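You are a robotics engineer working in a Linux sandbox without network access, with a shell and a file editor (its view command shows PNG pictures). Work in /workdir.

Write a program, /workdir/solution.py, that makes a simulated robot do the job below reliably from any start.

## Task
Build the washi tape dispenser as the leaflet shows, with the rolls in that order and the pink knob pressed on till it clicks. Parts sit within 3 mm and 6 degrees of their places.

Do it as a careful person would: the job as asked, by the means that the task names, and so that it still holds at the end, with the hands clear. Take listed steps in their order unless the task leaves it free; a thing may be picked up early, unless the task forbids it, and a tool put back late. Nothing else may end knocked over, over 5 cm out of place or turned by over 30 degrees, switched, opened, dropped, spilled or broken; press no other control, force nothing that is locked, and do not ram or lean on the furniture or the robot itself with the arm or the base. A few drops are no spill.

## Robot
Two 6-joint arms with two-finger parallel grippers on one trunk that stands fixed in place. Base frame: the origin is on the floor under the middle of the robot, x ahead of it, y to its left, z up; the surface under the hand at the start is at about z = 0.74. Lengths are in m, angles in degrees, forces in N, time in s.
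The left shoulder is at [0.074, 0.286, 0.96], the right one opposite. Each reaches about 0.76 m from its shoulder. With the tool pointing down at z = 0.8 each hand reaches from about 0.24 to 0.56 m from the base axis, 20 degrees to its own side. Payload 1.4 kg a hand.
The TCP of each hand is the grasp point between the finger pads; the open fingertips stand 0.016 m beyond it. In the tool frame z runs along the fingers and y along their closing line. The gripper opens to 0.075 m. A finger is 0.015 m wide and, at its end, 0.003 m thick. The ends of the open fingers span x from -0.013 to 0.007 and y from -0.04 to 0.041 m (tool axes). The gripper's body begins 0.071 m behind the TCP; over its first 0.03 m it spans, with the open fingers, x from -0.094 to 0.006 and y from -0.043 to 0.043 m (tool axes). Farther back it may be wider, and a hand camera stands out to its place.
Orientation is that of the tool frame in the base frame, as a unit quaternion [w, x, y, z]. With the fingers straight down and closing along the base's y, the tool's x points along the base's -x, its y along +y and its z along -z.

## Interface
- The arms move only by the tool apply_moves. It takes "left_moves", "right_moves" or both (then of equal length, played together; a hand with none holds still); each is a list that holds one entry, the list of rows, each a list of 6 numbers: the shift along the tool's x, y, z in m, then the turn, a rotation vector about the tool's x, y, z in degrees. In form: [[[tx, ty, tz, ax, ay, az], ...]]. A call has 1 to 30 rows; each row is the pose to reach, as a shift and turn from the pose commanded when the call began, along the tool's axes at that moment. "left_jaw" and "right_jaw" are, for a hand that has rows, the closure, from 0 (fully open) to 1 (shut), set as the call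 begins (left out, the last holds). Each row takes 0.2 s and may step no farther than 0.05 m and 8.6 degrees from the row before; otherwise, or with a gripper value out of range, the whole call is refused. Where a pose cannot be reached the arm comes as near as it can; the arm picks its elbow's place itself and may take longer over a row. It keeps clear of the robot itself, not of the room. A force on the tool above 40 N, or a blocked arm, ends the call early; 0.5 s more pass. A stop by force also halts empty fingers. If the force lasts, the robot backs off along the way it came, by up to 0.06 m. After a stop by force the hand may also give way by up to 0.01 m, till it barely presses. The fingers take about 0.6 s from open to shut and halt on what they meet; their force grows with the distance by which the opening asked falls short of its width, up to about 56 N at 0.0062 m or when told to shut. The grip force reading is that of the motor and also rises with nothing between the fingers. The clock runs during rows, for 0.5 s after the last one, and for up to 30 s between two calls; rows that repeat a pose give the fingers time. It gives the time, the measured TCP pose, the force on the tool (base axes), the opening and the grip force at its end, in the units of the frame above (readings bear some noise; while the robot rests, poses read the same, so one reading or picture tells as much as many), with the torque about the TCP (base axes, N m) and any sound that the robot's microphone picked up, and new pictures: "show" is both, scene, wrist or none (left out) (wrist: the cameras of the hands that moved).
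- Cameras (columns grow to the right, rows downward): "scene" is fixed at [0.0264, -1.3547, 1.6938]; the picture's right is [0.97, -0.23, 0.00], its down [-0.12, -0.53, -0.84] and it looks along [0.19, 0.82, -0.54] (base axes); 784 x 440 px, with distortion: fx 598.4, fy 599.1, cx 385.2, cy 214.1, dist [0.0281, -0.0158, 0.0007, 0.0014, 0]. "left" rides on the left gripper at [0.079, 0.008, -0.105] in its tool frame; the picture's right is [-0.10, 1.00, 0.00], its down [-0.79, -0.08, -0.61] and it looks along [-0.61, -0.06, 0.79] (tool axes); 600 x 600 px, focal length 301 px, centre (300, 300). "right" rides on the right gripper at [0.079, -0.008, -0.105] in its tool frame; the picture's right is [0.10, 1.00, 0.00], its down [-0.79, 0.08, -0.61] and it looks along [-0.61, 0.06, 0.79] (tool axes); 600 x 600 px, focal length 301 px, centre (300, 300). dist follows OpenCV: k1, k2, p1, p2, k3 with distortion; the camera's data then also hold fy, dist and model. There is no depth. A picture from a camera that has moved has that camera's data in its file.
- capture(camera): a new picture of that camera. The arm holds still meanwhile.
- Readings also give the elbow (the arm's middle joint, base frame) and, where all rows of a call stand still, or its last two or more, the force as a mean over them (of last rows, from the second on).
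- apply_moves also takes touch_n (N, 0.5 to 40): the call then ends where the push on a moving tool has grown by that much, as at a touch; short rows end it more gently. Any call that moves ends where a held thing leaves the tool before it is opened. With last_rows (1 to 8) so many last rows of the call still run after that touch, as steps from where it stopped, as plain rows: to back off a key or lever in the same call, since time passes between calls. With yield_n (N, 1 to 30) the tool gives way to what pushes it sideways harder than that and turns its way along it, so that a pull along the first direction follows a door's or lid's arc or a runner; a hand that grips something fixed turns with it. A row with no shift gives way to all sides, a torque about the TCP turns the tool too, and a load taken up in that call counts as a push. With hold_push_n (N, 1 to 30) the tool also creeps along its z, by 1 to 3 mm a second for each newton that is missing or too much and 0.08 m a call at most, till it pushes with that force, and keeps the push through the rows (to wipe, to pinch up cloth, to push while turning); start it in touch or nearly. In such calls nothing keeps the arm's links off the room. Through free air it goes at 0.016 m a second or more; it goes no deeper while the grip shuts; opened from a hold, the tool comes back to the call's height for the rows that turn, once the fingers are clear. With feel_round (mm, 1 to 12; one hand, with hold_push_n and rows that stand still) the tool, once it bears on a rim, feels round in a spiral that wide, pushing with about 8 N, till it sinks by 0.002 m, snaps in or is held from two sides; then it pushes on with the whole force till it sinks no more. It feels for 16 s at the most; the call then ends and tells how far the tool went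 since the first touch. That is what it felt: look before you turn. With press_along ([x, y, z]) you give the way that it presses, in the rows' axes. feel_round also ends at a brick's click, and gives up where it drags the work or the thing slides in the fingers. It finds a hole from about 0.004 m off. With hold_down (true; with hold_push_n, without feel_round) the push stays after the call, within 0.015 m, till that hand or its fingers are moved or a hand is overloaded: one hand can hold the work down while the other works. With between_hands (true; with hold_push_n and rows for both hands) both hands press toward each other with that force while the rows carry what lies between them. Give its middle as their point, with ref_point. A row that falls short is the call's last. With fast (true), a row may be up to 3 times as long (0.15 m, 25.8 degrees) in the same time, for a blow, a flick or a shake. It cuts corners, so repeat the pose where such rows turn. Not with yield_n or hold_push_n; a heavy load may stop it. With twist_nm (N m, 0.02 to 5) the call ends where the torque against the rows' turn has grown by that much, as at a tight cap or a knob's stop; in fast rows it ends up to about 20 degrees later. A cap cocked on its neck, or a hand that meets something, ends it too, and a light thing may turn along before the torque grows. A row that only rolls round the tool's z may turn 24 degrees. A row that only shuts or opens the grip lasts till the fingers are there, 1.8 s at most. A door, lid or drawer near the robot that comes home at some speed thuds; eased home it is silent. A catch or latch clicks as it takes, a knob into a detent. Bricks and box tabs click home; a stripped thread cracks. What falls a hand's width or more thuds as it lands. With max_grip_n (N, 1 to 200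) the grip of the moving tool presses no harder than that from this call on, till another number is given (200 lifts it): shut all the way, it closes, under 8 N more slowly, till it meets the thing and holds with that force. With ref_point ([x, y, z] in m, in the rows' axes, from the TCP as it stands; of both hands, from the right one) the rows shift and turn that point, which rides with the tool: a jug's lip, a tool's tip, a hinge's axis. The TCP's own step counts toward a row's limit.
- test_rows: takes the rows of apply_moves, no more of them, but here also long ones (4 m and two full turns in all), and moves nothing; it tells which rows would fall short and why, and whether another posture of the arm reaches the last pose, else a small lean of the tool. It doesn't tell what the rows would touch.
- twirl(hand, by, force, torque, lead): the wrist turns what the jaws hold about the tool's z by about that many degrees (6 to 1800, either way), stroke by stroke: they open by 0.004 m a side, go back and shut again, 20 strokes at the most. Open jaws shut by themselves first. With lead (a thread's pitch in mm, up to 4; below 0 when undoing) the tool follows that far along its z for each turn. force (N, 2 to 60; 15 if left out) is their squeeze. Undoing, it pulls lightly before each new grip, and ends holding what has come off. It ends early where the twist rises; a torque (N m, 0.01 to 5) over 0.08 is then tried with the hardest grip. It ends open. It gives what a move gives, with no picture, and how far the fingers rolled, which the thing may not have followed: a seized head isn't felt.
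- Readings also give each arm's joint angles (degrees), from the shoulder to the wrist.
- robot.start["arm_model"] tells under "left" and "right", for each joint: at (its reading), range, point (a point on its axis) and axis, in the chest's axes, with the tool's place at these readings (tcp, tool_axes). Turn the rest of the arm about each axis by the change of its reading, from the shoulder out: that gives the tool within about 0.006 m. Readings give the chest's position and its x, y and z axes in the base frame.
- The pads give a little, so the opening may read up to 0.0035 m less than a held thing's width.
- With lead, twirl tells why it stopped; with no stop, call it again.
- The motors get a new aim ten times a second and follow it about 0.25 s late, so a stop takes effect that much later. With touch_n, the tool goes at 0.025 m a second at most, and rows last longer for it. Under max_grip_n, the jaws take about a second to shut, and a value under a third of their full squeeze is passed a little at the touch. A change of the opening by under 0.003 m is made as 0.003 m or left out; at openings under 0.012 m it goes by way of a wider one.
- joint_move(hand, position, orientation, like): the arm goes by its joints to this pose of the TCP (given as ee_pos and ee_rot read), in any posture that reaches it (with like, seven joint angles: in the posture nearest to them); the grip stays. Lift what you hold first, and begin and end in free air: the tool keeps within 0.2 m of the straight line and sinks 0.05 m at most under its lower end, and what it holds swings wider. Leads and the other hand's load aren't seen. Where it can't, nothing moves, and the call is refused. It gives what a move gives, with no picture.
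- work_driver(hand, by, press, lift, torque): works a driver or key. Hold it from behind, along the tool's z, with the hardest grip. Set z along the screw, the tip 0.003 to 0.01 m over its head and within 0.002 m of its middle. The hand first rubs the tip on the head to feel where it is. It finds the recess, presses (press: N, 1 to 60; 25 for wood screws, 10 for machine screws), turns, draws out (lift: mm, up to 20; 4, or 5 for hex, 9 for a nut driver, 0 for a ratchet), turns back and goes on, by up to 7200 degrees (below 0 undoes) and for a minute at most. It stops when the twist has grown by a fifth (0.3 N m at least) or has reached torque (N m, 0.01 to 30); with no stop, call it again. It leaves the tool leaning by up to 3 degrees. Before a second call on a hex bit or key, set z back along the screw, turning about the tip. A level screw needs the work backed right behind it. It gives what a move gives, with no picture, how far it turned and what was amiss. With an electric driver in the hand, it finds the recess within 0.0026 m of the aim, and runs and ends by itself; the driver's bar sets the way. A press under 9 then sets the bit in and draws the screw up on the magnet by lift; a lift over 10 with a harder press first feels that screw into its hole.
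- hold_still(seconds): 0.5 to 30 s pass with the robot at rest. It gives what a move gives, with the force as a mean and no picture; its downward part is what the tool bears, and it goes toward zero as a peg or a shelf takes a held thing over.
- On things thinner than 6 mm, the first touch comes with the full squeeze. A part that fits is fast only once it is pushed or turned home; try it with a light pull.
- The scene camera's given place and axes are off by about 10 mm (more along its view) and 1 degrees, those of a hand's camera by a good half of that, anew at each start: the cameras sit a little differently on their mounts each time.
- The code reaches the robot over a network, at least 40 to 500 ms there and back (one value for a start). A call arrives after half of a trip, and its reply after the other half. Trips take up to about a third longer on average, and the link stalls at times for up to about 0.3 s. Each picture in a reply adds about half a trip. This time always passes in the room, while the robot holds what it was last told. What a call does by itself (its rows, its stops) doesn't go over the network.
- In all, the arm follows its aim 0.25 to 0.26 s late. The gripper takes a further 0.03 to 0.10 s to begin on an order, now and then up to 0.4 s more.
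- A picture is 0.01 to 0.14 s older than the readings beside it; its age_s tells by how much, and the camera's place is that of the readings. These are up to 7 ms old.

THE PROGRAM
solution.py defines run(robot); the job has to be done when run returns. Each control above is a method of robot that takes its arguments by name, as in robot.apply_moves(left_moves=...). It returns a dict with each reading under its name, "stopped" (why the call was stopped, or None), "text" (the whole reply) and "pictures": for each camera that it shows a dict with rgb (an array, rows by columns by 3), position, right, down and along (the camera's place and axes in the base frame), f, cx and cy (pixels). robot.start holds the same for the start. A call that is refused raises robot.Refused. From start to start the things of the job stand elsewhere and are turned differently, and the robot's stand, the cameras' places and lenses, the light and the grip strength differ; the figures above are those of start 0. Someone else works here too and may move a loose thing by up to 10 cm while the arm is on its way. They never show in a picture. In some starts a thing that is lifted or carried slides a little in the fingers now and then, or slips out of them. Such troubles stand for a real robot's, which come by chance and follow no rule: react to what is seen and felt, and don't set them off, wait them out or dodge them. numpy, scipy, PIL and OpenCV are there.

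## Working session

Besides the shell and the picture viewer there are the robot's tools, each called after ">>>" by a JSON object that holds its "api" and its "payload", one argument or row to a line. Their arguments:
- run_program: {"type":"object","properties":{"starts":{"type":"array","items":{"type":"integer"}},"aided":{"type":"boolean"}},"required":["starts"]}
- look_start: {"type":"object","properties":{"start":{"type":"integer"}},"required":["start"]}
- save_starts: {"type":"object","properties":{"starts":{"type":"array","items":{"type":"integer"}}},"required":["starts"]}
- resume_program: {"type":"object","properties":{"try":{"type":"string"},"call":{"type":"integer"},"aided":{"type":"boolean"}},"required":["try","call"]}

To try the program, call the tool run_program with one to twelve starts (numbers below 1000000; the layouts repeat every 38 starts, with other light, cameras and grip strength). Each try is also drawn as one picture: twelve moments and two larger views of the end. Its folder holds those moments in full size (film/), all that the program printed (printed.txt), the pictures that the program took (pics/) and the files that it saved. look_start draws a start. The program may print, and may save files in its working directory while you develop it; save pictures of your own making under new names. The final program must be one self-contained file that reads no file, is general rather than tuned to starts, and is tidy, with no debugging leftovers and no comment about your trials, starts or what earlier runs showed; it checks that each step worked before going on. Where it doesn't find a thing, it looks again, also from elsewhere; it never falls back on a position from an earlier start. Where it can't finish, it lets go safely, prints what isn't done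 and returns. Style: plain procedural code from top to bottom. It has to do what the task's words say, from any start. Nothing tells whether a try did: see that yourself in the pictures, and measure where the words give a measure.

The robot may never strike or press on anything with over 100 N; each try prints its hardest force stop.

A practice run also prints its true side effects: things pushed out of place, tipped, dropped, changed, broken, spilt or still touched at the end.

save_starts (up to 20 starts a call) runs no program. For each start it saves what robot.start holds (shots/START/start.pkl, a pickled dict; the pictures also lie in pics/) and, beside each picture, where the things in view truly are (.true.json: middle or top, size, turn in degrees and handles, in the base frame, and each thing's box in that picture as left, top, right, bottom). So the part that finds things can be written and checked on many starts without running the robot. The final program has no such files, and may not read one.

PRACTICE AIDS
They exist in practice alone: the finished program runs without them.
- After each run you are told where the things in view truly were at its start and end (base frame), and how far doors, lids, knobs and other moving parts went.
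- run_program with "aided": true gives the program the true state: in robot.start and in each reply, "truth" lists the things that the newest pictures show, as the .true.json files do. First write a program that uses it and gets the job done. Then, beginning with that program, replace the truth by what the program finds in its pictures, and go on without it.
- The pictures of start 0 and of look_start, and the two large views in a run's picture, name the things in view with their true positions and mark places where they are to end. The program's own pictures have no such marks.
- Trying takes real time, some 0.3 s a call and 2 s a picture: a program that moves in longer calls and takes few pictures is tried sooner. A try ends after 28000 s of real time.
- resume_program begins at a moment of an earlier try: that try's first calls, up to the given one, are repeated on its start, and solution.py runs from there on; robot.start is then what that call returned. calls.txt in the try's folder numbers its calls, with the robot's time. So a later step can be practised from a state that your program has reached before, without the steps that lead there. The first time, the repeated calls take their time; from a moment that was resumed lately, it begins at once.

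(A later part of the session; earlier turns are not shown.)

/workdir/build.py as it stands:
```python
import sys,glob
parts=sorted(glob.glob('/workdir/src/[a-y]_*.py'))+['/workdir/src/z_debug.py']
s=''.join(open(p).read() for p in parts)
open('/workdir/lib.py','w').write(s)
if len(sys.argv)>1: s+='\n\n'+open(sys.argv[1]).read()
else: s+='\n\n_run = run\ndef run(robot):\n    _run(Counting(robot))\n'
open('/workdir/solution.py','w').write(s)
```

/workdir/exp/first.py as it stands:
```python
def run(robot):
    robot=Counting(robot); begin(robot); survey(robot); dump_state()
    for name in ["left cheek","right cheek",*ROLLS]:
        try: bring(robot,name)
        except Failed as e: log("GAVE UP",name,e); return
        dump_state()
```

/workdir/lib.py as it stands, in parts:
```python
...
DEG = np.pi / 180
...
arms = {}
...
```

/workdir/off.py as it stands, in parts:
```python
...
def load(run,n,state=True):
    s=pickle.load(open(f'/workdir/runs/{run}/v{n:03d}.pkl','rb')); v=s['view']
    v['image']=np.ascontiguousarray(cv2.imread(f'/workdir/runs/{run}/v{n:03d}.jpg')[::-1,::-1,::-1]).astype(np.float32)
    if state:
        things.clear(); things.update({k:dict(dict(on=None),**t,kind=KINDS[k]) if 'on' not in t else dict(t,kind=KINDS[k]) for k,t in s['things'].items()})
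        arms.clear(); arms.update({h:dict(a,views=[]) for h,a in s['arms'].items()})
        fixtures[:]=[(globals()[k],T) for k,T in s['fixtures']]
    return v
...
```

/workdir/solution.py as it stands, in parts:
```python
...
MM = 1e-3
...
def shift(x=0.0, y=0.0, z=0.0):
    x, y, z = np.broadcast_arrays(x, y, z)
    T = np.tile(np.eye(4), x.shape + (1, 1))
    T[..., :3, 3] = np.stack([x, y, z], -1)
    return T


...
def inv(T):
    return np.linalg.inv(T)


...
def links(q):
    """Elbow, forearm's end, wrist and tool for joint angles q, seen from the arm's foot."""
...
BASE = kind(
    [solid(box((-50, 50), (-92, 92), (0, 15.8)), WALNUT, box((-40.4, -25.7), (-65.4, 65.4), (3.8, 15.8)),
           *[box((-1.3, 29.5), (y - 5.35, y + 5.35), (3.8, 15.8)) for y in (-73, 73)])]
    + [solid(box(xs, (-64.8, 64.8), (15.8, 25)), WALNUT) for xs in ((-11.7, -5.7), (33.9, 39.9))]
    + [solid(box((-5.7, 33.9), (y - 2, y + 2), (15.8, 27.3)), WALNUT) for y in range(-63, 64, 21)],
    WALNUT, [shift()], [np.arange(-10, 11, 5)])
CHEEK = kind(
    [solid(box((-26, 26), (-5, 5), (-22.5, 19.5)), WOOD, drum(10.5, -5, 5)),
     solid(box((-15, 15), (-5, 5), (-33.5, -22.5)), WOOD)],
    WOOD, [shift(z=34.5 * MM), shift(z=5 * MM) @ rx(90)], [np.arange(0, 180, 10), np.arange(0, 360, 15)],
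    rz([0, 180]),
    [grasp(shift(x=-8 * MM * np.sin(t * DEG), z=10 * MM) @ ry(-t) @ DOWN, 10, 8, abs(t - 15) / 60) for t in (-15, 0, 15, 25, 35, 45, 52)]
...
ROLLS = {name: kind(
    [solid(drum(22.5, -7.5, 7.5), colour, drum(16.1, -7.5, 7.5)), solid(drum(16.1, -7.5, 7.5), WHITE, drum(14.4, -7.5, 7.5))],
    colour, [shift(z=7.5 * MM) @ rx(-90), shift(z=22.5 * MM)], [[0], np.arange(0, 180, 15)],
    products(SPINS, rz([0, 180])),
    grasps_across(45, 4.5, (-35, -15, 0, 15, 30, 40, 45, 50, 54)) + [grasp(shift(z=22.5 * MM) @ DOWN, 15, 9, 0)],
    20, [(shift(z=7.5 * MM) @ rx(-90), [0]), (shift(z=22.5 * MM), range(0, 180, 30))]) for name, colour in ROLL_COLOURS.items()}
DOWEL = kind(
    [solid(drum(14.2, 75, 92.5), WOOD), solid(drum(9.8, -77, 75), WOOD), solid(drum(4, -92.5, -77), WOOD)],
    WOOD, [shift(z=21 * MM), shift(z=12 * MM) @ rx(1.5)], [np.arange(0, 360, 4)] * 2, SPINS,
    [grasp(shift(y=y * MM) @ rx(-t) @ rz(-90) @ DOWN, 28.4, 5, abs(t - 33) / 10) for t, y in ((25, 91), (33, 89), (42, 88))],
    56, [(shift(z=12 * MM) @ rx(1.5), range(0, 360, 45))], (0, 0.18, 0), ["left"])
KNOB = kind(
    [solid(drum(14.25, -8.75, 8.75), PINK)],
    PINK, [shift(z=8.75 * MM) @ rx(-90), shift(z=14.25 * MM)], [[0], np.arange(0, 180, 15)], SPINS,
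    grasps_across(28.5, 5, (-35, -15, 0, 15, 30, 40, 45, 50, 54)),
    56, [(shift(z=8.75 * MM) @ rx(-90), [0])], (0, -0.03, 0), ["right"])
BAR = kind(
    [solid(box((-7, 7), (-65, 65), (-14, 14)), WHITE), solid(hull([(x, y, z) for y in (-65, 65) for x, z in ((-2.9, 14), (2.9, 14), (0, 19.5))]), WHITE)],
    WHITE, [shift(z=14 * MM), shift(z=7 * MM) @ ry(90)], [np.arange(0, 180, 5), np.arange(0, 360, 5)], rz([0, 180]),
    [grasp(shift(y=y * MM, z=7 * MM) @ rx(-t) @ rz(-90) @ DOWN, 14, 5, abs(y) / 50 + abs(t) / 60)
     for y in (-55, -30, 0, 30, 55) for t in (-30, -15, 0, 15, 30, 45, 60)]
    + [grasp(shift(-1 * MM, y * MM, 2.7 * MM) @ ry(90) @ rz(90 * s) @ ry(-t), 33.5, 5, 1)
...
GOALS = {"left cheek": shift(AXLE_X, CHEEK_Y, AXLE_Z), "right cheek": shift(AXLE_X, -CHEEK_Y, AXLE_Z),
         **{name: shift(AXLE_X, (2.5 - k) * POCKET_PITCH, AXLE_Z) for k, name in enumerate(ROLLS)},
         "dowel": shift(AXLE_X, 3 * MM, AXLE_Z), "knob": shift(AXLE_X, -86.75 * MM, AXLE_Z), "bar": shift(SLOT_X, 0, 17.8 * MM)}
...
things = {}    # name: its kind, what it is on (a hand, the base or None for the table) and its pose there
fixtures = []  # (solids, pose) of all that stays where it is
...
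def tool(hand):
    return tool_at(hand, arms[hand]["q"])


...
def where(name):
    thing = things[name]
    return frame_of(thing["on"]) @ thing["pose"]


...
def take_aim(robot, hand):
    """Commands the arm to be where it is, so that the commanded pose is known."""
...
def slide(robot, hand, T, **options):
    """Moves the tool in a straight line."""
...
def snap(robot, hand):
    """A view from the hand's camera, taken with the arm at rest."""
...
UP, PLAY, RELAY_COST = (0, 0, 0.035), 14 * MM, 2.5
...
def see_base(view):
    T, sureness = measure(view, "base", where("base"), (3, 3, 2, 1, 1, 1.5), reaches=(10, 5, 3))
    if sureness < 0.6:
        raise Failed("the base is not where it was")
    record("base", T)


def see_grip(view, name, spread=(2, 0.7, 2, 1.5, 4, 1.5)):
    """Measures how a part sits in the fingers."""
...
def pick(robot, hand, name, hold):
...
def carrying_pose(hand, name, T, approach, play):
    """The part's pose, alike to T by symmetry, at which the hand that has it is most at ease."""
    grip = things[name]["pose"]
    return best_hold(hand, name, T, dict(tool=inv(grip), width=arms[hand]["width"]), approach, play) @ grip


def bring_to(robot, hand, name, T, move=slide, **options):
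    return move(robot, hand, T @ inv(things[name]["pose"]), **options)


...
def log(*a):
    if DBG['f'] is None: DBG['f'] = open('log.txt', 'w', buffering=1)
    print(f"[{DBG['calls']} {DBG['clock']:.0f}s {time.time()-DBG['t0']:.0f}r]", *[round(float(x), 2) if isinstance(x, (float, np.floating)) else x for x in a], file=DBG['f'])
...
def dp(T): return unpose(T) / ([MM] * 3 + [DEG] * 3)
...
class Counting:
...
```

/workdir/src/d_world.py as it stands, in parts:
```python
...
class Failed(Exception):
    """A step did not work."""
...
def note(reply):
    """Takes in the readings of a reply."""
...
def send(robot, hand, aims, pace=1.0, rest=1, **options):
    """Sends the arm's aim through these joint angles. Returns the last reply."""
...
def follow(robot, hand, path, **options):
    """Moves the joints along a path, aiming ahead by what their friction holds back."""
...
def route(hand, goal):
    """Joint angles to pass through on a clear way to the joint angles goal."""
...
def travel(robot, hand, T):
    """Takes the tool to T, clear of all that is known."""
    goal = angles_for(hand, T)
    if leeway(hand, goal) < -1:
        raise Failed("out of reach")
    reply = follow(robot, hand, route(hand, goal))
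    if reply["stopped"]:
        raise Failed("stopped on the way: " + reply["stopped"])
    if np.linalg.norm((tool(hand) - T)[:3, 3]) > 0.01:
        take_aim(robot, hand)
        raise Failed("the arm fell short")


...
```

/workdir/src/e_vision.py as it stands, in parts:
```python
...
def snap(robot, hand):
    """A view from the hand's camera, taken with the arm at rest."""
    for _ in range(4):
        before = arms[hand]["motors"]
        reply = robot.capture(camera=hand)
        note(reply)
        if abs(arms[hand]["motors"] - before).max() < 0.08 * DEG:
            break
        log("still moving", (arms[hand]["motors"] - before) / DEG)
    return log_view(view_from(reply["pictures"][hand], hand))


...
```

>>> {"api": "run_program", "payload": {
  "starts": [0,1]
}}

```text
start 0: the program crashed; ended at 7 s after 5 calls; force stops 0; side effects: none; picture: runs/011_start0/film.png
truly, at the start (base frame, m): dispenser cheek middle [0.29, 0.2, 0.773], turned -90.0 degrees; dispenser cheek middle [0.29, -0.14, 0.773], turned -90.0 degrees; patterned roll middle [0.322, -0.294, 0.753], turned 170.0 degrees; patterned roll middle [0.538, 0.149, 0.753], turned 106.0 degrees; patterned roll middle [0.514, -0.215, 0.753], turned -54.0 degrees; patterned roll middle [0.483, 0.283, 0.753], turned -63.0 degrees; patterned roll middle [0.497, -0.133, 0.753], turned -130.0 degrees; patterned roll middle [0.325, 0.295, 0.753], turned 110.0 degrees; dowel middle [0.263, 0.031, 0.767], turned 0.0 degrees; tear bar middle [0.382, 0.202, 0.762], turned 88.0 degrees; end knob middle [0.208, 0.025, 0.753], turned 154.0 degrees; taping board middle [0.38, 0.03, 0.751], turned -90.0 degrees; dispenser base middle [0.426, 0.03, 0.76], turned -90.0 degrees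; tape dispenser leaflet middle [0.699, -0.06, 0.873], turned -86.0 degrees
truly, at the end (base frame, m): dispenser cheek middle [0.29, 0.2, 0.773], turned -90.0 degrees; dispenser cheek middle [0.29, -0.14, 0.773], turned -90.0 degrees; patterned roll middle [0.322, -0.294, 0.753], turned 170.0 degrees; patterned roll middle [0.538, 0.149, 0.753], turned 106.0 degrees; patterned roll middle [0.514, -0.215, 0.753], turned -54.0 degrees; patterned roll middle [0.483, 0.283, 0.753], turned -63.0 degrees; patterned roll middle [0.497, -0.133, 0.753], turned -130.0 degrees; patterned roll middle [0.325, 0.295, 0.753], turned 110.0 degrees; dowel middle [0.263, 0.031, 0.767], turned 0.0 degrees; tear bar middle [0.382, 0.202, 0.762], turned 88.0 degrees; end knob middle [0.208, 0.025, 0.753], turned 154.0 degrees; dispenser base middle [0.426, 0.03, 0.76], turned -90.0 degrees; taping board middle [0.38, 0.03, 0.751], turned -90.0 degrees; tape dispenser leaflet middle [0.699, -0.06, 0.873], turned -86.0 degrees
Traceback (most recent call last):
  File "solution.py", line 1254, in run
    robot=Counting(robot); begin(robot); survey(robot); dump_state()
                                         ~~~~~~^^^^^^^
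  File "solution.py", line 973, in survey
    calibrate_arm(robot, hand)
    ~~~~~~~~~~~~~^^^^^^^^^^^^^
  File "solution.py", line 904, in calibrate_arm
    T = find_base(robot, hand)
  File "solution.py", line 835, in find_base
    view = snap(robot, hand)
  File "solution.py", line 584, in snap
    note(reply)
    ~~~~^^^^^^^
  File "solution.py", line 442, in note
    arm["motors"] = angles(inv(arm["foot"]) @ read_pose(reply, hand))
                                              ~~~~~~~~~^^^^^^^^^^^^^
  File "solution.py", line 433, in read_pose
    w, x, y, z = reply[hand + "_ee_rot"]
                 ~~~~~^^^^^^^^^^^^^^^^^^
KeyError: 'left_ee_rot'

start 1: the program crashed; ended at 6 s after 5 calls; force stops 0; side effects: none; picture: runs/011_start1/film.png
truly, at the start (base frame, m): dispenser cheek middle [0.39, 0.25, 0.773], turned -90.0 degrees; dispenser cheek middle [0.39, -0.09, 0.773], turned -90.0 degrees; patterned roll middle [0.325, -0.256, 0.753], turned 31.0 degrees; patterned roll middle [0.428, 0.192, 0.753], turned 81.0 degrees; patterned roll middle [0.399, -0.15, 0.753], turned -178.0 degrees; patterned roll middle [0.373, 0.323, 0.753], turned 53.0 degrees; patterned roll middle [0.571, -0.187, 0.753], turned 29.0 degrees; patterned roll middle [0.545, 0.399, 0.753], turned 166.0 degrees; dowel middle [0.363, 0.081, 0.767], turned 0.0 degrees; tear bar middle [0.425, 0.08, 0.762], turned -90.0 degrees; end knob middle [0.631, 0.005, 0.755], turned 28.0 degrees; taping board middle [0.48, 0.08, 0.751], turned -90.0 degrees; dispenser base middle [0.526, 0.08, 0.76], turned -90.0 degrees
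truly, at the end (base frame, m): dispenser cheek middle [0.39, 0.25, 0.773], turned -90.0 degrees; dispenser cheek middle [0.39, -0.09, 0.773], turned -90.0 degrees; patterned roll middle [0.325, -0.256, 0.753], turned 31.0 degrees; patterned roll middle [0.428, 0.192, 0.753], turned 81.0 degrees; patterned roll middle [0.399, -0.15, 0.753], turned -178.0 degrees; patterned roll middle [0.373, 0.323, 0.753], turned 53.0 degrees; patterned roll middle [0.571, -0.187, 0.753], turned 29.0 degrees; patterned roll middle [0.545, 0.399, 0.753], turned 166.0 degrees; dowel middle [0.363, 0.081, 0.767], turned 0.0 degrees; tear bar middle [0.425, 0.08, 0.762], turned -90.0 degrees; end knob middle [0.631, 0.005, 0.755], turned 28.0 degrees; taping board middle [0.48, 0.08, 0.751], turned -90.0 degrees; dispenser base middle [0.526, 0.08, 0.76], turned -90.0 degrees
Traceback (most recent call last):
  File "solution.py", line 1254, in run
    robot=Counting(robot); begin(robot); survey(robot); dump_state()
                                         ~~~~~~^^^^^^^
  File "solution.py", line 973, in survey
    calibrate_arm(robot, hand)
    ~~~~~~~~~~~~~^^^^^^^^^^^^^
  File "solution.py", line 904, in calibrate_arm
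    T = find_base(robot, hand)
  File "solution.py", line 835, in find_base
    view = snap(robot, hand)
  File "solution.py", line 584, in snap
    note(reply)
    ~~~~^^^^^^^
  File "solution.py", line 442, in note
    arm["motors"] = angles(inv(arm["foot"]) @ read_pose(reply, hand))
                                              ~~~~~~~~~^^^^^^^^^^^^^
  File "solution.py", line 433, in read_pose
    w, x, y, z = reply[hand + "_ee_rot"]
                 ~~~~~^^^^^^^^^^^^^^^^^^
KeyError: 'left_ee_rot'
```

```bash
cd /workdir && python3 - <<'E'
p='src/e_vision.py'; s=open(p).read()
s=s.replace('''        reply = robot.capture(camera=hand)
        note(reply)
''','''        reply = send(robot, hand, [arms[hand]["aim"]], rest=0, show="wrist")
''')
open(p,'w').write(s)
p='src/d_world.py'; s=open(p).read()
s=s.replace('''    reply = follow(robot, hand, route(hand, goal))
    if reply["stopped"]:
        raise Failed("stopped on the way: " + reply["stopped"])
''','''    reply = follow(robot, hand, route(hand, goal))
    if not reply["stopped"] and abs(arms[hand]["motors"] - goal).max() > DEG:
        reply = send(robot, hand, [arms[hand]["aim"]])
    if reply["stopped"]:
        raise Failed("stopped on the way: " + reply["stopped"])
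''')
open(p,'w').write(s)
E
python3 build.py exp/first.py
```

```text
(no output)
```

>>> {"api": "run_program", "payload": {
  "starts": [0,1]
}}

```text
start 0: the program ran to its end; ended at 360 s after 180 calls; force stops 0; side effects: roll orange is still touched; picture: runs/012_start0/film.png
truly, at the start (base frame, m): dispenser cheek middle [0.29, 0.2, 0.773], turned -90.0 degrees; dispenser cheek middle [0.29, -0.14, 0.773], turned -90.0 degrees; patterned roll middle [0.322, -0.294, 0.753], turned 170.0 degrees; patterned roll middle [0.538, 0.149, 0.753], turned 106.0 degrees; patterned roll middle [0.514, -0.215, 0.753], turned -54.0 degrees; patterned roll middle [0.483, 0.283, 0.753], turned -63.0 degrees; patterned roll middle [0.497, -0.133, 0.753], turned -130.0 degrees; patterned roll middle [0.325, 0.295, 0.753], turned 110.0 degrees; dowel middle [0.263, 0.031, 0.767], turned 0.0 degrees; tear bar middle [0.382, 0.202, 0.762], turned 88.0 degrees; end knob middle [0.208, 0.025, 0.753], turned 154.0 degrees; taping board middle [0.38, 0.03, 0.751], turned -90.0 degrees; dispenser base middle [0.426, 0.03, 0.76], turned -90.0 degrees; tape dispenser leaflet middle [0.699, -0.06, 0.873], turned -86.0 degrees
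truly, at the end (base frame, m): dispenser cheek middle [0.44, 0.137, 0.761], turned 90.0 degrees; dispenser cheek middle [0.44, -0.043, 0.777], turned -90.0 degrees; patterned roll middle [0.439, 0.082, 0.784], turned -1.0 degrees; patterned roll middle [0.436, 0.063, 0.812], turned -179.0 degrees; patterned roll middle [0.514, -0.215, 0.753], turned -54.0 degrees; patterned roll middle [0.483, 0.283, 0.753], turned -63.0 degrees; patterned roll middle [0.497, -0.133, 0.753], turned -130.0 degrees; patterned roll middle [0.325, 0.295, 0.753], turned 110.0 degrees; dowel middle [0.263, 0.031, 0.767], turned 0.0 degrees; tear bar middle [0.382, 0.202, 0.762], turned 89.0 degrees; end knob middle [0.208, 0.025, 0.753], turned 154.0 degrees; dispenser base middle [0.426, 0.03, 0.76], turned -90.0 degrees; taping board middle [0.38, 0.03, 0.751], turned -90.0 degrees; tape dispenser leaflet middle [0.699, -0.06, 0.873], turned -86.0 degrees

start 1: the program ran to its end; ended at 360 s after 199 calls; force stops 0; side effects: roll yellow is still touched; picture: runs/012_start1/film.png
truly, at the start (base frame, m): dispenser cheek middle [0.39, 0.25, 0.773], turned -90.0 degrees; dispenser cheek middle [0.39, -0.09, 0.773], turned -90.0 degrees; patterned roll middle [0.325, -0.256, 0.753], turned 31.0 degrees; patterned roll middle [0.428, 0.192, 0.753], turned 81.0 degrees; patterned roll middle [0.399, -0.15, 0.753], turned -178.0 degrees; patterned roll middle [0.373, 0.323, 0.753], turned 53.0 degrees; patterned roll middle [0.571, -0.187, 0.753], turned 29.0 degrees; patterned roll middle [0.545, 0.399, 0.753], turned 166.0 degrees; dowel middle [0.363, 0.081, 0.767], turned 0.0 degrees; tear bar middle [0.425, 0.08, 0.762], turned -90.0 degrees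; end knob middle [0.631, 0.005, 0.755], turned 28.0 degrees; taping board middle [0.48, 0.08, 0.751], turned -90.0 degrees; dispenser base middle [0.526, 0.08, 0.76], turned -90.0 degrees
truly, at the end (base frame, m): dispenser cheek middle [0.538, 0.153, 0.784], turned -90.0 degrees; dispenser cheek middle [0.537, -0.028, 0.761], turned 90.0 degrees; patterned roll middle [0.539, 0.132, 0.784], turned 180.0 degrees; patterned roll middle [0.539, 0.114, 0.785], turned -5.0 degrees; patterned roll middle [0.541, 0.099, 0.814], turned 0.0 degrees; patterned roll middle [0.373, 0.323, 0.753], turned 53.0 degrees; patterned roll middle [0.571, -0.187, 0.753], turned 29.0 degrees; patterned roll middle [0.545, 0.399, 0.753], turned 166.0 degrees; dowel middle [0.363, 0.081, 0.767], turned 0.0 degrees; tear bar middle [0.425, 0.08, 0.762], turned -90.0 degrees; end knob middle [0.631, 0.005, 0.755], turned 28.0 degrees; dispenser base middle [0.526, 0.08, 0.76], turned -90.0 degrees; taping board middle [0.48, 0.08, 0.751], turned -90.0 degrees; tape dispenser leaflet middle [0.825, 0.089, 0.873], turned -90.0 degrees
```

```bash
cd /workdir && sed -n '/STATE/,$p' runs/012_start0/log.txt | grep -v VIEW | cut -c1-170
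```

```text
[57 120s 96r] STATE 57
[57 120s 96r] plan left cheek left 1 0.04 0.41 None
[62 139s 107r] still moving [-0.06  0.05 -0.03  0.03  0.11  0.06]
[63 140s 108r] measure left cheek 0.89 1.0 0.99 [-0.03  0.44  0.19] [-1.52  0.67  1.9 ]
[68 148s 112r] at grasp [ 0.8   0.8   1.14 -0.14  0.14  0.16]
[69 150s 115r] width 9.2 10.0
[72 156s 121r] measure base 1.0 0.94 0.9 [ 0.08  0.54 -0.16] [-2.29  0.18  0.05]
[72 156s 121r] measure left cheek 0.79 1.0 0.91 [ 1.53  2.49 -0.35] [-2.15  0.27  0.17]
[72 156s 121r] hover [-1.25 -0.1  26.91  1.67  2.09 -0.35]
[74 159s 125r] still moving [ 0.01  0.1  -0.12  0.12 -0.05 -0.01]
[75 160s 127r] measure base 1.0 0.92 0.92 [-0.17 -0.2   0.09] [1.1  0.27 0.52]
[75 160s 127r] measure left cheek 0.84 0.99 0.86 [1.11 1.54 0.07] [-1.08  0.35  0.1 ]
[75 160s 127r] hover [-1.72  0.04 14.36  1.25  1.84  0.3 ]
[77 163s 130r] measure base 1.0 0.91 0.93 [ 0.06 -0.1  -0.03] [0.41 0.11 0.04]
[77 163s 130r] measure left cheek 0.81 0.99 0.84 [ 0.27  0.49 -0.5 ] [-0.46  0.06  0.26]
[77 163s 130r] hover [-0.78  0.52 15.01  0.46  0.57 -0.64]
[79 166s 134r] measure base 1.0 0.92 0.92 [-0.02  0.03  0.11] [ 0.32 -0.2  -0.18]
[79 166s 134r] measure left cheek 0.75 0.99 0.88 [ 0.12  2.12 -0.15] [-1.35  0.05 -0.12]
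[79 166s 134r] hover [-1.5   0.76 14.62  0.15  2.44 -0.11]
[81 169s 138r] measure base 1.0 0.93 0.91 [ 0.09 -0.08 -0.11] [-0.29 -0.45 -0.14]
[81 169s 138r] measure left cheek 0.74 1.0 0.81 [ 0.36 -0.59 -0.83] [ 0.07 -0.05  0.47]
[81 169s 138r] hover [ 0.96  0.85 16.17  0.14 -0.85 -0.61]
[83 172s 142r] down [-0.37  0.38 10.02 -0.05  0.2   0.06]
[84 173s 145r] measure base 1.0 0.94 0.92 [-0.05  0.12 -0.09] [-0.78 -0.62 -1.5 ]
[84 173s 145r] measure left cheek 0.76 1.0 0.82 [-0.22  0.87 -0.39] [-0.46 -0.12 -0.21]
[84 173s 145r] down seen [-0.17  0.85 11.31 -0.21  0.95 -0.25]
[87 177s 151r] measure base 0.99 0.93 0.91 [-0.04 -0.08  0.02] [0.34 0.38 1.72]
[87 177s 151r] measure left cheek 0.52 1.0 0.91 [4.23 1.34 0.18] [-1.46 -0.96  1.  ]
[87 177s 151r] seated left cheek 0.52 [-1.47 -0.95  0.99  4.24  1.3   0.2 ]
[87 177s 151r] STATE 87
[87 177s 151r] plan right cheek right 1 0.05 0.72 None
[91 187s 157r] measure right cheek 0.93 1.0 0.99 [-1.15  0.31 -0.37] [-0.94 -0.65  1.78]
[92 189s 158r] at grasp [ 0.27  0.79  0.14 -0.19 -0.1   0.26]
[93 192s 162r] width 9.2 10.0
[97 199s 171r] measure base 0.98 0.96 0.85 [0.03 0.25 0.18] [ 0.08 -0.26 -0.16]
[97 199s 171r] measure right cheek 0.78 1.0 0.91 [-2.52  0.27  1.04] [-0.01 -0.31  0.95]
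[97 199s 171r] hover [-1.79  0.77 28.21 -2.48 -0.1   0.78]
[99 202s 174r] measure base 0.99 0.94 0.85 [0.15 0.01 0.09] [ 0.43 -0.01  0.53]
[99 202s 174r] measure right cheek 0.7 1.0 0.94 [-1.16  0.9  -0.45] [-0.85 -0.58  0.57]
[99 202s 174r] hover [-2.03  0.13 13.79 -1.7   1.06 -0.2 ]
[101 205s 178r] measure base 0.99 0.95 0.86 [-0.09 -0.07 -0.01] [ 0.56 -0.55 -0.24]
[101 205s 178r] measure right cheek 0.82 1.0 0.89 [-0.18  0.33 -0.08] [-0.33 -0.11  0.29]
[101 205s 178r] hover [ 0.86 -1.13 16.45  0.07 -0.01 -0.4 ]
[103 208s 181r] measure base 0.99 0.96 0.86 [0.03 0.06 0.02] [-0.64  0.65 -0.41]
[103 208s 181r] measure right cheek 0.71 1.0 0.88 [ 0.82  0.24 -0.29] [-0.05  0.22 -0.17]
[103 208s 181r] hover [ 0.61 -1.65 13.94  0.63  0.26 -0.26]
[105 210s 185r] still moving [-0.01  0.04 -0.11  0.06  0.    0.01]
[106 212s 188r] measure base 0.99 0.95 0.86 [-0.05  0.05 -0.05] [ 0.25 -0.13  0.03]
[106 212s 188r] measure right cheek 0.71 0.99 0.9 [-1.58  1.58  0.03] [-0.76 -0.53 -0.36]
[106 212s 188r] hover [-1.19  0.3  13.04 -1.58  2.02  0.26]
[108 215s 192r] down [-1.52 -0.6  10.35  0.52  0.69 -0.17]
[109 216s 195r] measure base 0.99 0.95 0.87 [-0.04 -0.16 -0.02] [-0.38  0.4  -0.83]
[109 216s 195r] measure right cheek 0.74 0.99 0.89 [0.01 1.49 0.22] [-0.74  0.05 -0.23]
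[109 216s 195r] down seen [-1.8  -1.   10.87  0.58  2.35  0.06]
[112 221s 201r] measure base 0.97 0.97 0.82 [0.03 0.04 0.15] [-0.23  0.29  1.08]
[112 221s 201r] measure right cheek 0.7 1.0 0.99 [-2.71 -0.63 -0.12] [-0.35 -0.66 -0.15]
[112 221s 201r] seated right cheek 0.7 [-0.36 -0.65 -0.15 -2.72 -0.58 -0.14]
[112 221s 201r] STATE 112
[112 221s 202r] plan red right 7 0.71 5.11 [ 400.  -180.   768.5    0.     0.     0. ]
[115 229s 208r] measure red 0.99 1.0 0.8 [-0.77 -0.03 -0.07] [0.46 0.25 1.98]
[116 231s 209r] at grasp [ 0.07  0.55 -0.22 -0.04  0.1   0.33]
[117 234s 211r] width 44.3 45.0
[120 242s 220r] measure red 0.66 1.0 0.78 [0.66 0.01 0.21] [ 0.06 -0.5  -0.02]
[121 244s 222r] set down [-0.71  0.61 -0.09  0.62  0.2   0.17]
[123 247s 224r] plan red left 9 0.28 1.32 None
[127 260s 232r] still moving [-0.03  0.05 -0.1   0.07  0.01  0.03]
[128 261s 233r] measure red 0.97 1.0 0.76 [-0.91 -0.03  0.64] [7.06 2.01 1.7 ]
[130 264s 235r] measure red 0.93 1.0 0.69 [-0.    0.03 -0.33] [-1.69 -1.12  0.71]
[134 270s 239r] at grasp [-0.63 -0.24  0.72  0.19  0.08 -0.46]
[135 273s 242r] width 14.6 15.0
[138 279s 251r] measure base 0.99 0.89 0.91 [-0.06 -0.52 -0.31] [ 1.    0.07 -0.31]
[138 279s 251r] measure red 0.91 1.0 0.43 [-0.04 -0.01  0.45] [ 1.06 -0.18 -0.78]
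[138 279s 251r] hover [-0.45  0.91 25.02  0.1   0.25  0.94]
[140 281s 254r] measure base 0.98 0.91 0.86 [-0.05 -0.06  0.03] [-0.43 -0.09 -0.16]
[140 281s 254r] measure red 0.68 1.0 0.36 [ 0.54  0.04 -0.36] [-0.72  0.09  0.39]
[140 281s 254r] hover [-0.42 -0.92 14.66 -0.52  0.06  0.02]
[142 284s 257r] measure base 0.98 0.9 0.84 [ 0.11 -0.11 -0.01] [ 0.12  0.29 -0.21]
[142 284s 257r] measure red 0.96 1.0 0.34 [-0.8  -0.03  0.75] [ 1.11 -0.01 -0.79]
[142 284s 257r] hover [-1.43  0.37 12.62  0.09  0.29 -0.23]
[144 287s 260r] still moving [ 0.04 -0.06  0.08 -0.09 -0.12 -0.14]
[145 289s 262r] measure base 0.98 0.9 0.86 [-0.07  0.09 -0.1 ] [-0.1 -0.4  0.7]
[145 289s 262r] measure red 0.95 1.0 0.34 [-0.86 -0.04  0.83] [ 1.07  0.05 -0.81]
[145 289s 262r] hover [-1.31  0.22 14.5   0.12  0.32  0.13]
[147 292s 265r] measure base 0.99 0.9 0.86 [ 0.13 -0.06  0.14] [ 0.46  1.2  -0.25]
[147 292s 265r] measure red 0.84 1.0 0.31 [ 1.27  0.07 -0.92] [-1.48  0.19  0.88]
[147 292s 265r] hover [ 1.47 -0.55 14.74 -0.13 -0.31 -0.19]
[149 295s 269r] down [ 1.3  -0.87 -1.69 -0.15 -0.08  0.09]
[150 296s 271r] still moving [-0.08 -0.07  0.14 -0.16  0.06 -0.06]
[151 297s 274r] measure base 0.96 0.89 0.88 [-0.12 -0.12 -0.09] [-0.37 -0.77 -0.46]
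[151 297s 274r] measure red 0.9 1.0 0.32 [ 1.73  0.1  -0.59] [-2.99  0.85  0.94]
[151 297s 274r] down seen [ 1.83  0.04 -1.15 -0.01 -0.08  0.14]
[154 302s 278r] measure base 0.96 0.87 0.94 [ 0.01  0.36 -0.08] [-0.14 -0.23  0.58]
[154 302s 278r] measure red 0.93 1.0 0.74 [ 2.36  0.03 -2.33] [-1.79  0.72  0.45]
[154 302s 278r] seated red 0.93 [-1.79  0.74  0.45  2.36  0.01 -2.33]
[154 302s 278r] STATE 154
[154 302s 279r] plan orange left 4 0.64 5.52 [ 280.  -240.   753.5  -90.    -0.    -0. ]
[157 308s 283r] still moving [ 0.01  0.07 -0.17  0.22  0.03  0.12]
[158 310s 284r] measure orange 0.87 1.0 0.92 [0.87 0.68 0.02] [-0.63 -0.79  1.76]
[162 316s 287r] at grasp [-0.1  -0.18 -0.36 -0.17 -0.05  0.  ]
[163 319s 290r] width 44.3 45.0
[167 327s 298r] measure orange 0.72 1.0 0.21 [-0.27  0.25  0.  ] [-0.27 -0.22  0.43]
[168 328s 299r] set down [ 0.21 -2.68  2.08 -0.89 -0.32  0.02]
[170 331s 305r] plan orange right 0 0.27 1.6 None
[174 343s 312r] measure orange 0.94 1.0 1.0 [-0.17  0.62 -0.02] [-2.99  1.58  0.63]
[176 347s 314r] at grasp [-0.66  0.6  -0.27  0.25  0.14  0.15]
[177 350s 318r] width 43.5 45.0
[180 360s 328r] measure base 0.85 0.07 0.85 [ 0.52 -0.05  0.27] [ 0.52  0.82 -0.02]
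[180 360s 328r] GAVE UP orange the base is not where it was
```

```bash
cd /workdir && grep VIEW runs/012_start0/log.txt | sed -n '21,60p' | awk '{printf "%s:%s ",$1,$5}'; python3 show.py 012_start0 2 2 20:150,200,450,500 23:150,200,450,500 26:150,200,450,500 26r:150,200,450,500
```

```text
[63:20 [72:21 [75:22 [77:23 [79:24 [81:25 [84:26 [87:27 [91:28 [97:29 [99:30 [101:31 [103:32 [106:33 [109:34 [112:35 [115:36 [120:37 [128:38 [130:39 [138:40 [140:41 [142:42 [145:43 [147:44 [151:45 [154:46 [158:47 [167:48 [174:49 [180:50 
```

View /workdir/v/m.jpg

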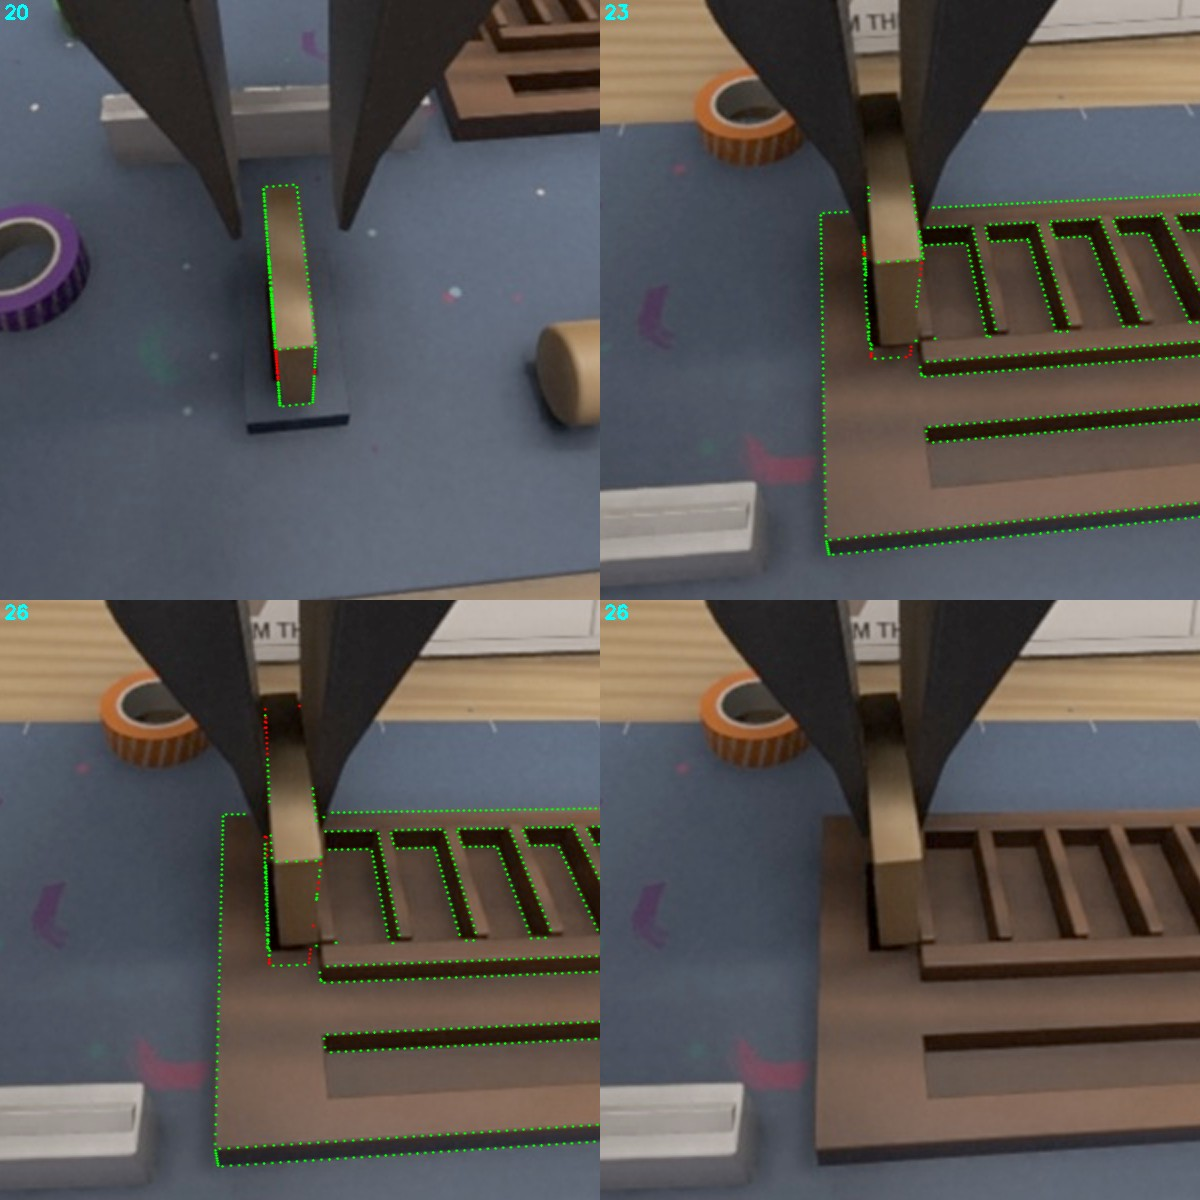

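```bash
cd /workdir && sed -n '/STATE/,$p' runs/012_start1/log.txt | grep -E "plan|hover|down|seated|FAIL|GAVE|TEXT|width" | cut -c1-170; awk '$1>=80 && $1<=86 || $1>=105 && $1<=110' runs/012_start0/moves.txt
```

```text
[54 101s 83r] plan left cheek left 2 0.02 0.13 None
[62 122s 94r] width 9.2 10.0
[65 127s 100r] hover [-1.06 -0.68 27.87  0.06 -0.34  0.29]
[67 130s 103r] hover [-1.32  0.68 12.03  1.48  2.19  0.87]
[69 132s 106r] hover [-3.24  1.27 10.99  0.52  2.79  0.17]
[71 135s 109r] hover [-0.89  0.37 16.02  0.91  1.96 -1.13]
[73 137s 112r] hover [-1.29  0.01 14.38  0.14  0.34 -0.26]
[75 140s 114r] down [ 1.02 -0.25  7.77 -0.25 -0.58  0.14]
[79 144s 122r] down seen [ 2.15 -0.36  9.12 -0.21 -0.75  0.2 ]
[83 149s 129r] seated left cheek 0.52 [ 0.24 -1.75  0.77 -2.2   1.09 -3.17]
[83 149s 129r] plan right cheek right 4 0.07 0.5 None
[91 165s 142r] width 9.2 10.0
[94 170s 149r] hover [-1.39  1.47 28.1   0.16  0.73  0.09]
[96 172s 152r] hover [-0.35 -2.1  13.07 -0.33  0.17 -0.17]
[98 174s 155r] hover [-0.22  0.01 14.04 -0.2  -0.04  0.13]
[99 176s 156r] down [ 1.63  1.5   9.12  0.49 -0.66  0.14]
[102 179s 163r] down seen [ 1.97  1.88 10.32  0.49 -0.79  0.13]
[105 183s 167r] seated right cheek 0.03 [-1.84 -1.07 -0.57  1.21  1.54  0.78]
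[105 183s 168r] plan red right 0 0.36 4.9 [415.  -30.  768.5   0.    0.  120. ]
[111 196s 177r] width 43.7 45.0
[116 207s 191r] set down [ 0.61  1.22  0.59  0.27 -0.21  0.02]
[118 210s 194r] plan red left 9 0.07 1.36 None
[128 230s 208r] width 14.8 15.0
[132 237s 218r] hover [-0.34 -0.95 28.54  0.08 -0.38  0.22]
[134 239s 221r] hover [-0.17 -0.07 17.33 -0.05 -0.06  0.18]
[135 241s 223r] down [-1.91  0.6   3.46  0.05  0.41  0.18]
[137 243s 227r] down seen [-2.15  0.59  3.66  0.    0.62  0.18]
[140 246s 232r] seated red 0.84 [-3.01  1.2   1.87  0.81 -0.01  0.28]
[140 246s 233r] plan orange right 7 0.97 3.84 [ 490.  -135.   768.5    0.     0.     0. ]
[151 269s 250r] width 44.0 45.0
[156 281s 262r] set down [-0.53  0.54 -0.56  0.13  0.15 -0.11]
[158 283s 265r] plan orange left 9 0.22 0.04 None
[162 295s 272r] FAILED the orange is not where it was
[168 305s 279r] plan orange left 9 0.18 0.04 None
[178 322s 290r] width 14.8 15.0
[181 327s 295r] hover [-0.31  1.83 27.13  0.09  0.58 -0.14]
[183 329s 298r] hover [ 0.27  0.11 15.03  0.09 -0.14 -0.11]
[184 331s 300r] down [-2.19  0.14  1.57 -0.13  0.31  0.14]
[186 333s 304r] down seen [-2.45  0.14  1.84  0.05  0.31  0.19]
[189 337s 309r] seated orange 0.65 [-2.21 -0.38  0.63 -2.4   0.05  0.68]
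[189 337s 309r] plan yellow right 0 0.83 1.41 None
[196 352s 318r] width 43.7 45.0
[199 360s 326r] GAVE UP yellow the base is not where it was
80 left -25.81 41.5 84.37 43.71 0.4 26.58 -0.25 -0.48 0.17 -0.2 0.19 0.18 0.5 1.0 -1.3 -0.02 0.0 0.0 435.08 109.5 816.99 9.2 41.9
81 left -25.82 41.5 84.42 43.66 0.4 26.59 -0.24 -0.48 0.12 -0.15 0.19 0.17 1.1 0.3 0.6 0.0 0.01 -0.04 434.98 109.5 816.79 9.2 41.7
82 left -25.51 42.0 83.94 44.36 0.32 27.2 0.17 0.55 -0.55 0.42 -0.56 0.18 -0.5 0.8 -1.3 0.02 -0.02 -0.03 433.91 109.87 815.36 9.2 42.3
83 left -25.42 42.66 84.0 43.8 -0.15 27.16 0.08 1.64 1.29 -2.57 -0.3 0.21 -0.1 -0.5 5.6 0.07 0.12 -0.01 433.92 109.09 810.62 9.2 42.1
84 left -25.42 42.68 83.98 43.79 -0.15 27.16 0.07 1.61 1.32 -2.57 -0.3 0.21 -0.3 0.7 7.2 0.05 0.09 -0.02 434.02 109.09 810.52 9.2 41.8
85 left -25.43 44.01 84.39 41.64 -0.18 27.4 0.09 0.28 0.9 -0.41 -0.27 -0.04 0.3 -0.8 1.3 -0.01 -0.01 0.01 436.76 107.67 799.25 13.2 0.2
86 left -25.31 41.04 81.14 47.92 -0.34 27.41 -0.0 -0.48 -0.19 0.25 -0.11 -0.08 -0.6 -0.9 -0.1 -0.03 0.0 0.0 436.85 107.68 833.98 13.2 0.2
105 right 30.96 56.07 59.45 61.51 2.39 -28.96 0.24 -0.38 0.81 -0.44 -0.41 -0.39 -1.5 -1.1 0.1 0.02 0.0 -0.01 434.86 -37.34 814.05 9.2 43.0
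106 right 30.96 56.07 59.45 61.51 2.39 -28.96 0.24 -0.38 0.81 -0.44 -0.41 -0.39 -1.4 -0.7 0.0 0.02 0.0 0.02 434.86 -37.34 814.05 9.2 43.4
107 right 30.6 53.34 64.67 56.96 2.53 -29.22 -0.29 -0.88 0.66 -0.61 0.41 -0.2 1.5 1.0 0.1 -0.02 -0.02 0.03 434.34 -38.24 812.96 9.2 43.5
108 right 30.21 53.17 65.47 56.19 3.53 -28.99 0.02 1.33 1.54 -2.87 -0.4 0.16 2.5 -0.1 8.7 -0.01 0.1 0.02 434.15 -38.85 811.4 9.2 43.9
109 right 30.21 53.15 65.51 56.17 3.53 -28.99 0.01 1.35 1.5 -2.85 -0.39 0.16 2.4 0.3 9.0 -0.05 0.13 0.04 434.07 -38.89 811.4 9.2 43.9
110 right 30.25 53.21 65.18 56.92 3.4 -28.9 -0.03 1.29 1.83 -3.6 -0.26 0.07 -1.1 0.2 -0.6 -0.01 0.04 0.0 432.97 -40.05 812.41 13.2 0.0
```

```bash
cd /workdir && cat > resume.py <<'E'
# resume.py run statefile exp : builds solution.py with an embedded state
import sys,pickle,subprocess,base64
run,st,exp=sys.argv[1:4]
subprocess.run(['python3','build.py',exp])
s=pickle.load(open(f'runs/{run}/{st}.pkl','rb')); s.pop('view',None)
open('solution.py','a').write('''

STATE=pickle.loads(__import__('base64').b64decode(%r))
def restore(robot):
    K={"base": BASE, "dowel": DOWEL, "left cheek": CHEEK, "right cheek": CHEEK, "bar": BAR, "knob": KNOB, **ROLLS}
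    things.update({k:dict(t,kind=K[k]) for k,t in STATE['things'].items()})
    arms.update({h:dict(a,views=[]) for h,a in STATE['arms'].items()})
    fixtures[:]=[(globals()[k],T) for k,T in STATE['fixtures']]
    return Counting(robot)
''' % base64.b64encode(pickle.dumps(s)))
print('calls',s.get('calls'))
E
cat > exp/feel.py <<'E'
def feel(robot, hand, way, force, width):
    R=read_now(hand)
    reply=send(robot,hand,[arms[hand]['aim']],rest=2,hold_push_n=force,feel_round=width,press_along=(tool(hand)[:3,:3].T@way).tolist())
    return reply
def read_now(hand): return arms[hand]['foot']@links(arms[hand]['motors'])[3]
def run(robot):
    robot=restore(robot); hand='left'; name='left cheek'
    hold=CHEEK['grasps'][3]
    pick(robot,hand,name,hold)
    for i in range(2): see_grip(snap(robot,hand),name); log('grip',dp(things[name]['pose']))
    goal = inv(where("base")) @ carrying_pose(hand, name, where("base") @ GOALS[name], UP, 3 * MM)
    def miss(): return dp(shift(*-goal[:3, 3]) @ inv(where("base")) @ where(name) @ inv(goal) @ shift(*goal[:3, 3]))
    bring_to(robot, hand, name, where("base") @ shift(z=0.028) @ goal, travel)
    for dx,dy in [(0,0),(1.5,0),(0,1.5),(-1.5,-1.5),(2,-2),(-2.5,1),(0,0)]:
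        see_base(snap(robot,hand))
        bring_to(robot, hand, name, where("base") @ shift(dx*MM,dy*MM,0.011) @ goal)
        log('TRY',dx,dy,miss())
        r=feel(robot,hand,np.array([0,0,-1.]),8,3)
        log('after',r['stopped'],miss())
        take_aim(robot,hand)
        log('synced',miss())
        see_base(snap(robot,hand)); log('seen',miss())
        slide(robot,hand,shift(z=0.028-miss()[2]*MM)@tool(hand))
E
python3 resume.py 012_start0 state057 exp/feel.py; sed -n 55,59p runs/012_start0/calls.txt
```

```text
calls None
55 117.0 s apply_moves
56 119.2 s apply_moves
57 120.4 s apply_moves
58 131.9 s apply_moves
59 133.6 s apply_moves
```

>>> {"api": "resume_program", "payload": {
  "try": "012_start0",
  "call": 57
}}

```text
start 0: the program crashed; ended at 125 s after 2 calls; force stops 0; side effects: none; picture: runs/013_start0/film.png
truly, at the start (base frame, m): dispenser cheek middle [0.29, 0.2, 0.773], turned -90.0 degrees; dispenser cheek middle [0.29, -0.14, 0.773], turned -90.0 degrees; patterned roll middle [0.322, -0.294, 0.753], turned 170.0 degrees; patterned roll middle [0.538, 0.149, 0.753], turned 106.0 degrees; patterned roll middle [0.514, -0.215, 0.753], turned -54.0 degrees; patterned roll middle [0.483, 0.283, 0.753], turned -63.0 degrees; patterned roll middle [0.497, -0.133, 0.753], turned -130.0 degrees; patterned roll middle [0.325, 0.295, 0.753], turned 110.0 degrees; dowel middle [0.263, 0.031, 0.767], turned 0.0 degrees; tear bar middle [0.382, 0.202, 0.762], turned 88.0 degrees; end knob middle [0.208, 0.025, 0.753], turned 154.0 degrees; taping board middle [0.38, 0.03, 0.751], turned -90.0 degrees; dispenser base middle [0.426, 0.03, 0.76], turned -90.0 degrees; tape dispenser leaflet middle [0.699, -0.06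, 0.873], turned -86.0 degrees
truly, at the end (base frame, m): dispenser cheek middle [0.29, 0.2, 0.773], turned -90.0 degrees; dispenser cheek middle [0.29, -0.14, 0.773], turned -90.0 degrees; patterned roll middle [0.322, -0.294, 0.753], turned 170.0 degrees; patterned roll middle [0.538, 0.149, 0.753], turned 106.0 degrees; patterned roll middle [0.514, -0.215, 0.753], turned -54.0 degrees; patterned roll middle [0.483, 0.283, 0.753], turned -63.0 degrees; patterned roll middle [0.497, -0.133, 0.753], turned -130.0 degrees; patterned roll middle [0.325, 0.295, 0.753], turned 110.0 degrees; dowel middle [0.263, 0.031, 0.767], turned 0.0 degrees; tear bar middle [0.382, 0.202, 0.762], turned 88.0 degrees; end knob middle [0.208, 0.025, 0.753], turned 154.0 degrees
Traceback (most recent call last):
  File "solution.py", line 1262, in run
    pick(robot,hand,name,hold)
    ~~~~^^^^^^^^^^^^^^^^^^^^^^
  File "solution.py", line 1120, in pick
    travel(robot, hand, shift(*UP) @ best_hold(hand, name, expected, hold))
                                     ~~~~~~~~~^^^^^^^^^^^^^^^^^^^^^^^^^^^^
  File "solution.py", line 1029, in best_hold
    raise Failed("no room for the hand")
<run_path>.Failed: no room for the hand
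```

```bash
cd /workdir && sed -i "s/hold=CHEEK\['grasps'\]\[3\]/hold=CHEEK['grasps'][1]/" exp/feel.py && python3 resume.py 012_start0 state057 exp/feel.py
```

```text
calls None
```

>>> {"api": "resume_program", "payload": {
  "try": "012_start0",
  "call": 57
}}

```text
start 0: the program ran to its end; ended at 333 s after 63 calls; force stops 0; side effects: washi cheek0 is still touched; picture: runs/014_start0/film.png
truly, at the start (base frame, m): dispenser cheek middle [0.29, 0.2, 0.773], turned -90.0 degrees; dispenser cheek middle [0.29, -0.14, 0.773], turned -90.0 degrees; patterned roll middle [0.322, -0.294, 0.753], turned 170.0 degrees; patterned roll middle [0.538, 0.149, 0.753], turned 106.0 degrees; patterned roll middle [0.514, -0.215, 0.753], turned -54.0 degrees; patterned roll middle [0.483, 0.283, 0.753], turned -63.0 degrees; patterned roll middle [0.497, -0.133, 0.753], turned -130.0 degrees; patterned roll middle [0.325, 0.295, 0.753], turned 110.0 degrees; dowel middle [0.263, 0.031, 0.767], turned 0.0 degrees; tear bar middle [0.382, 0.202, 0.762], turned 88.0 degrees; end knob middle [0.208, 0.025, 0.753], turned 154.0 degrees; taping board middle [0.38, 0.03, 0.751], turned -90.0 degrees; dispenser base middle [0.426, 0.03, 0.76], turned -90.0 degrees; tape dispenser leaflet middle [0.699, -0.06, 0.873], turned -86.0 degrees
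truly, at the end (base frame, m): dispenser cheek middle [0.441, 0.102, 0.804], turned -90.0 degrees; dispenser cheek middle [0.29, -0.14, 0.773], turned -90.0 degrees; patterned roll middle [0.322, -0.294, 0.753], turned 170.0 degrees; patterned roll middle [0.538, 0.149, 0.753], turned 106.0 degrees; patterned roll middle [0.514, -0.215, 0.753], turned -54.0 degrees; patterned roll middle [0.483, 0.283, 0.753], turned -63.0 degrees; patterned roll middle [0.497, -0.133, 0.753], turned -130.0 degrees; patterned roll middle [0.325, 0.295, 0.753], turned 110.0 degrees; dowel middle [0.263, 0.03, 0.767], turned 0.0 degrees; tear bar middle [0.382, 0.202, 0.762], turned 88.0 degrees; end knob middle [0.208, 0.025, 0.753], turned 154.0 degrees; dispenser base middle [0.426, 0.029, 0.76], turned -90.0 degrees; taping board middle [0.38, 0.03, 0.751], turned -90.0 degrees; tape dispenser leaflet middle [0.699, -0.06, 0.873], turned -86.0 degrees
```

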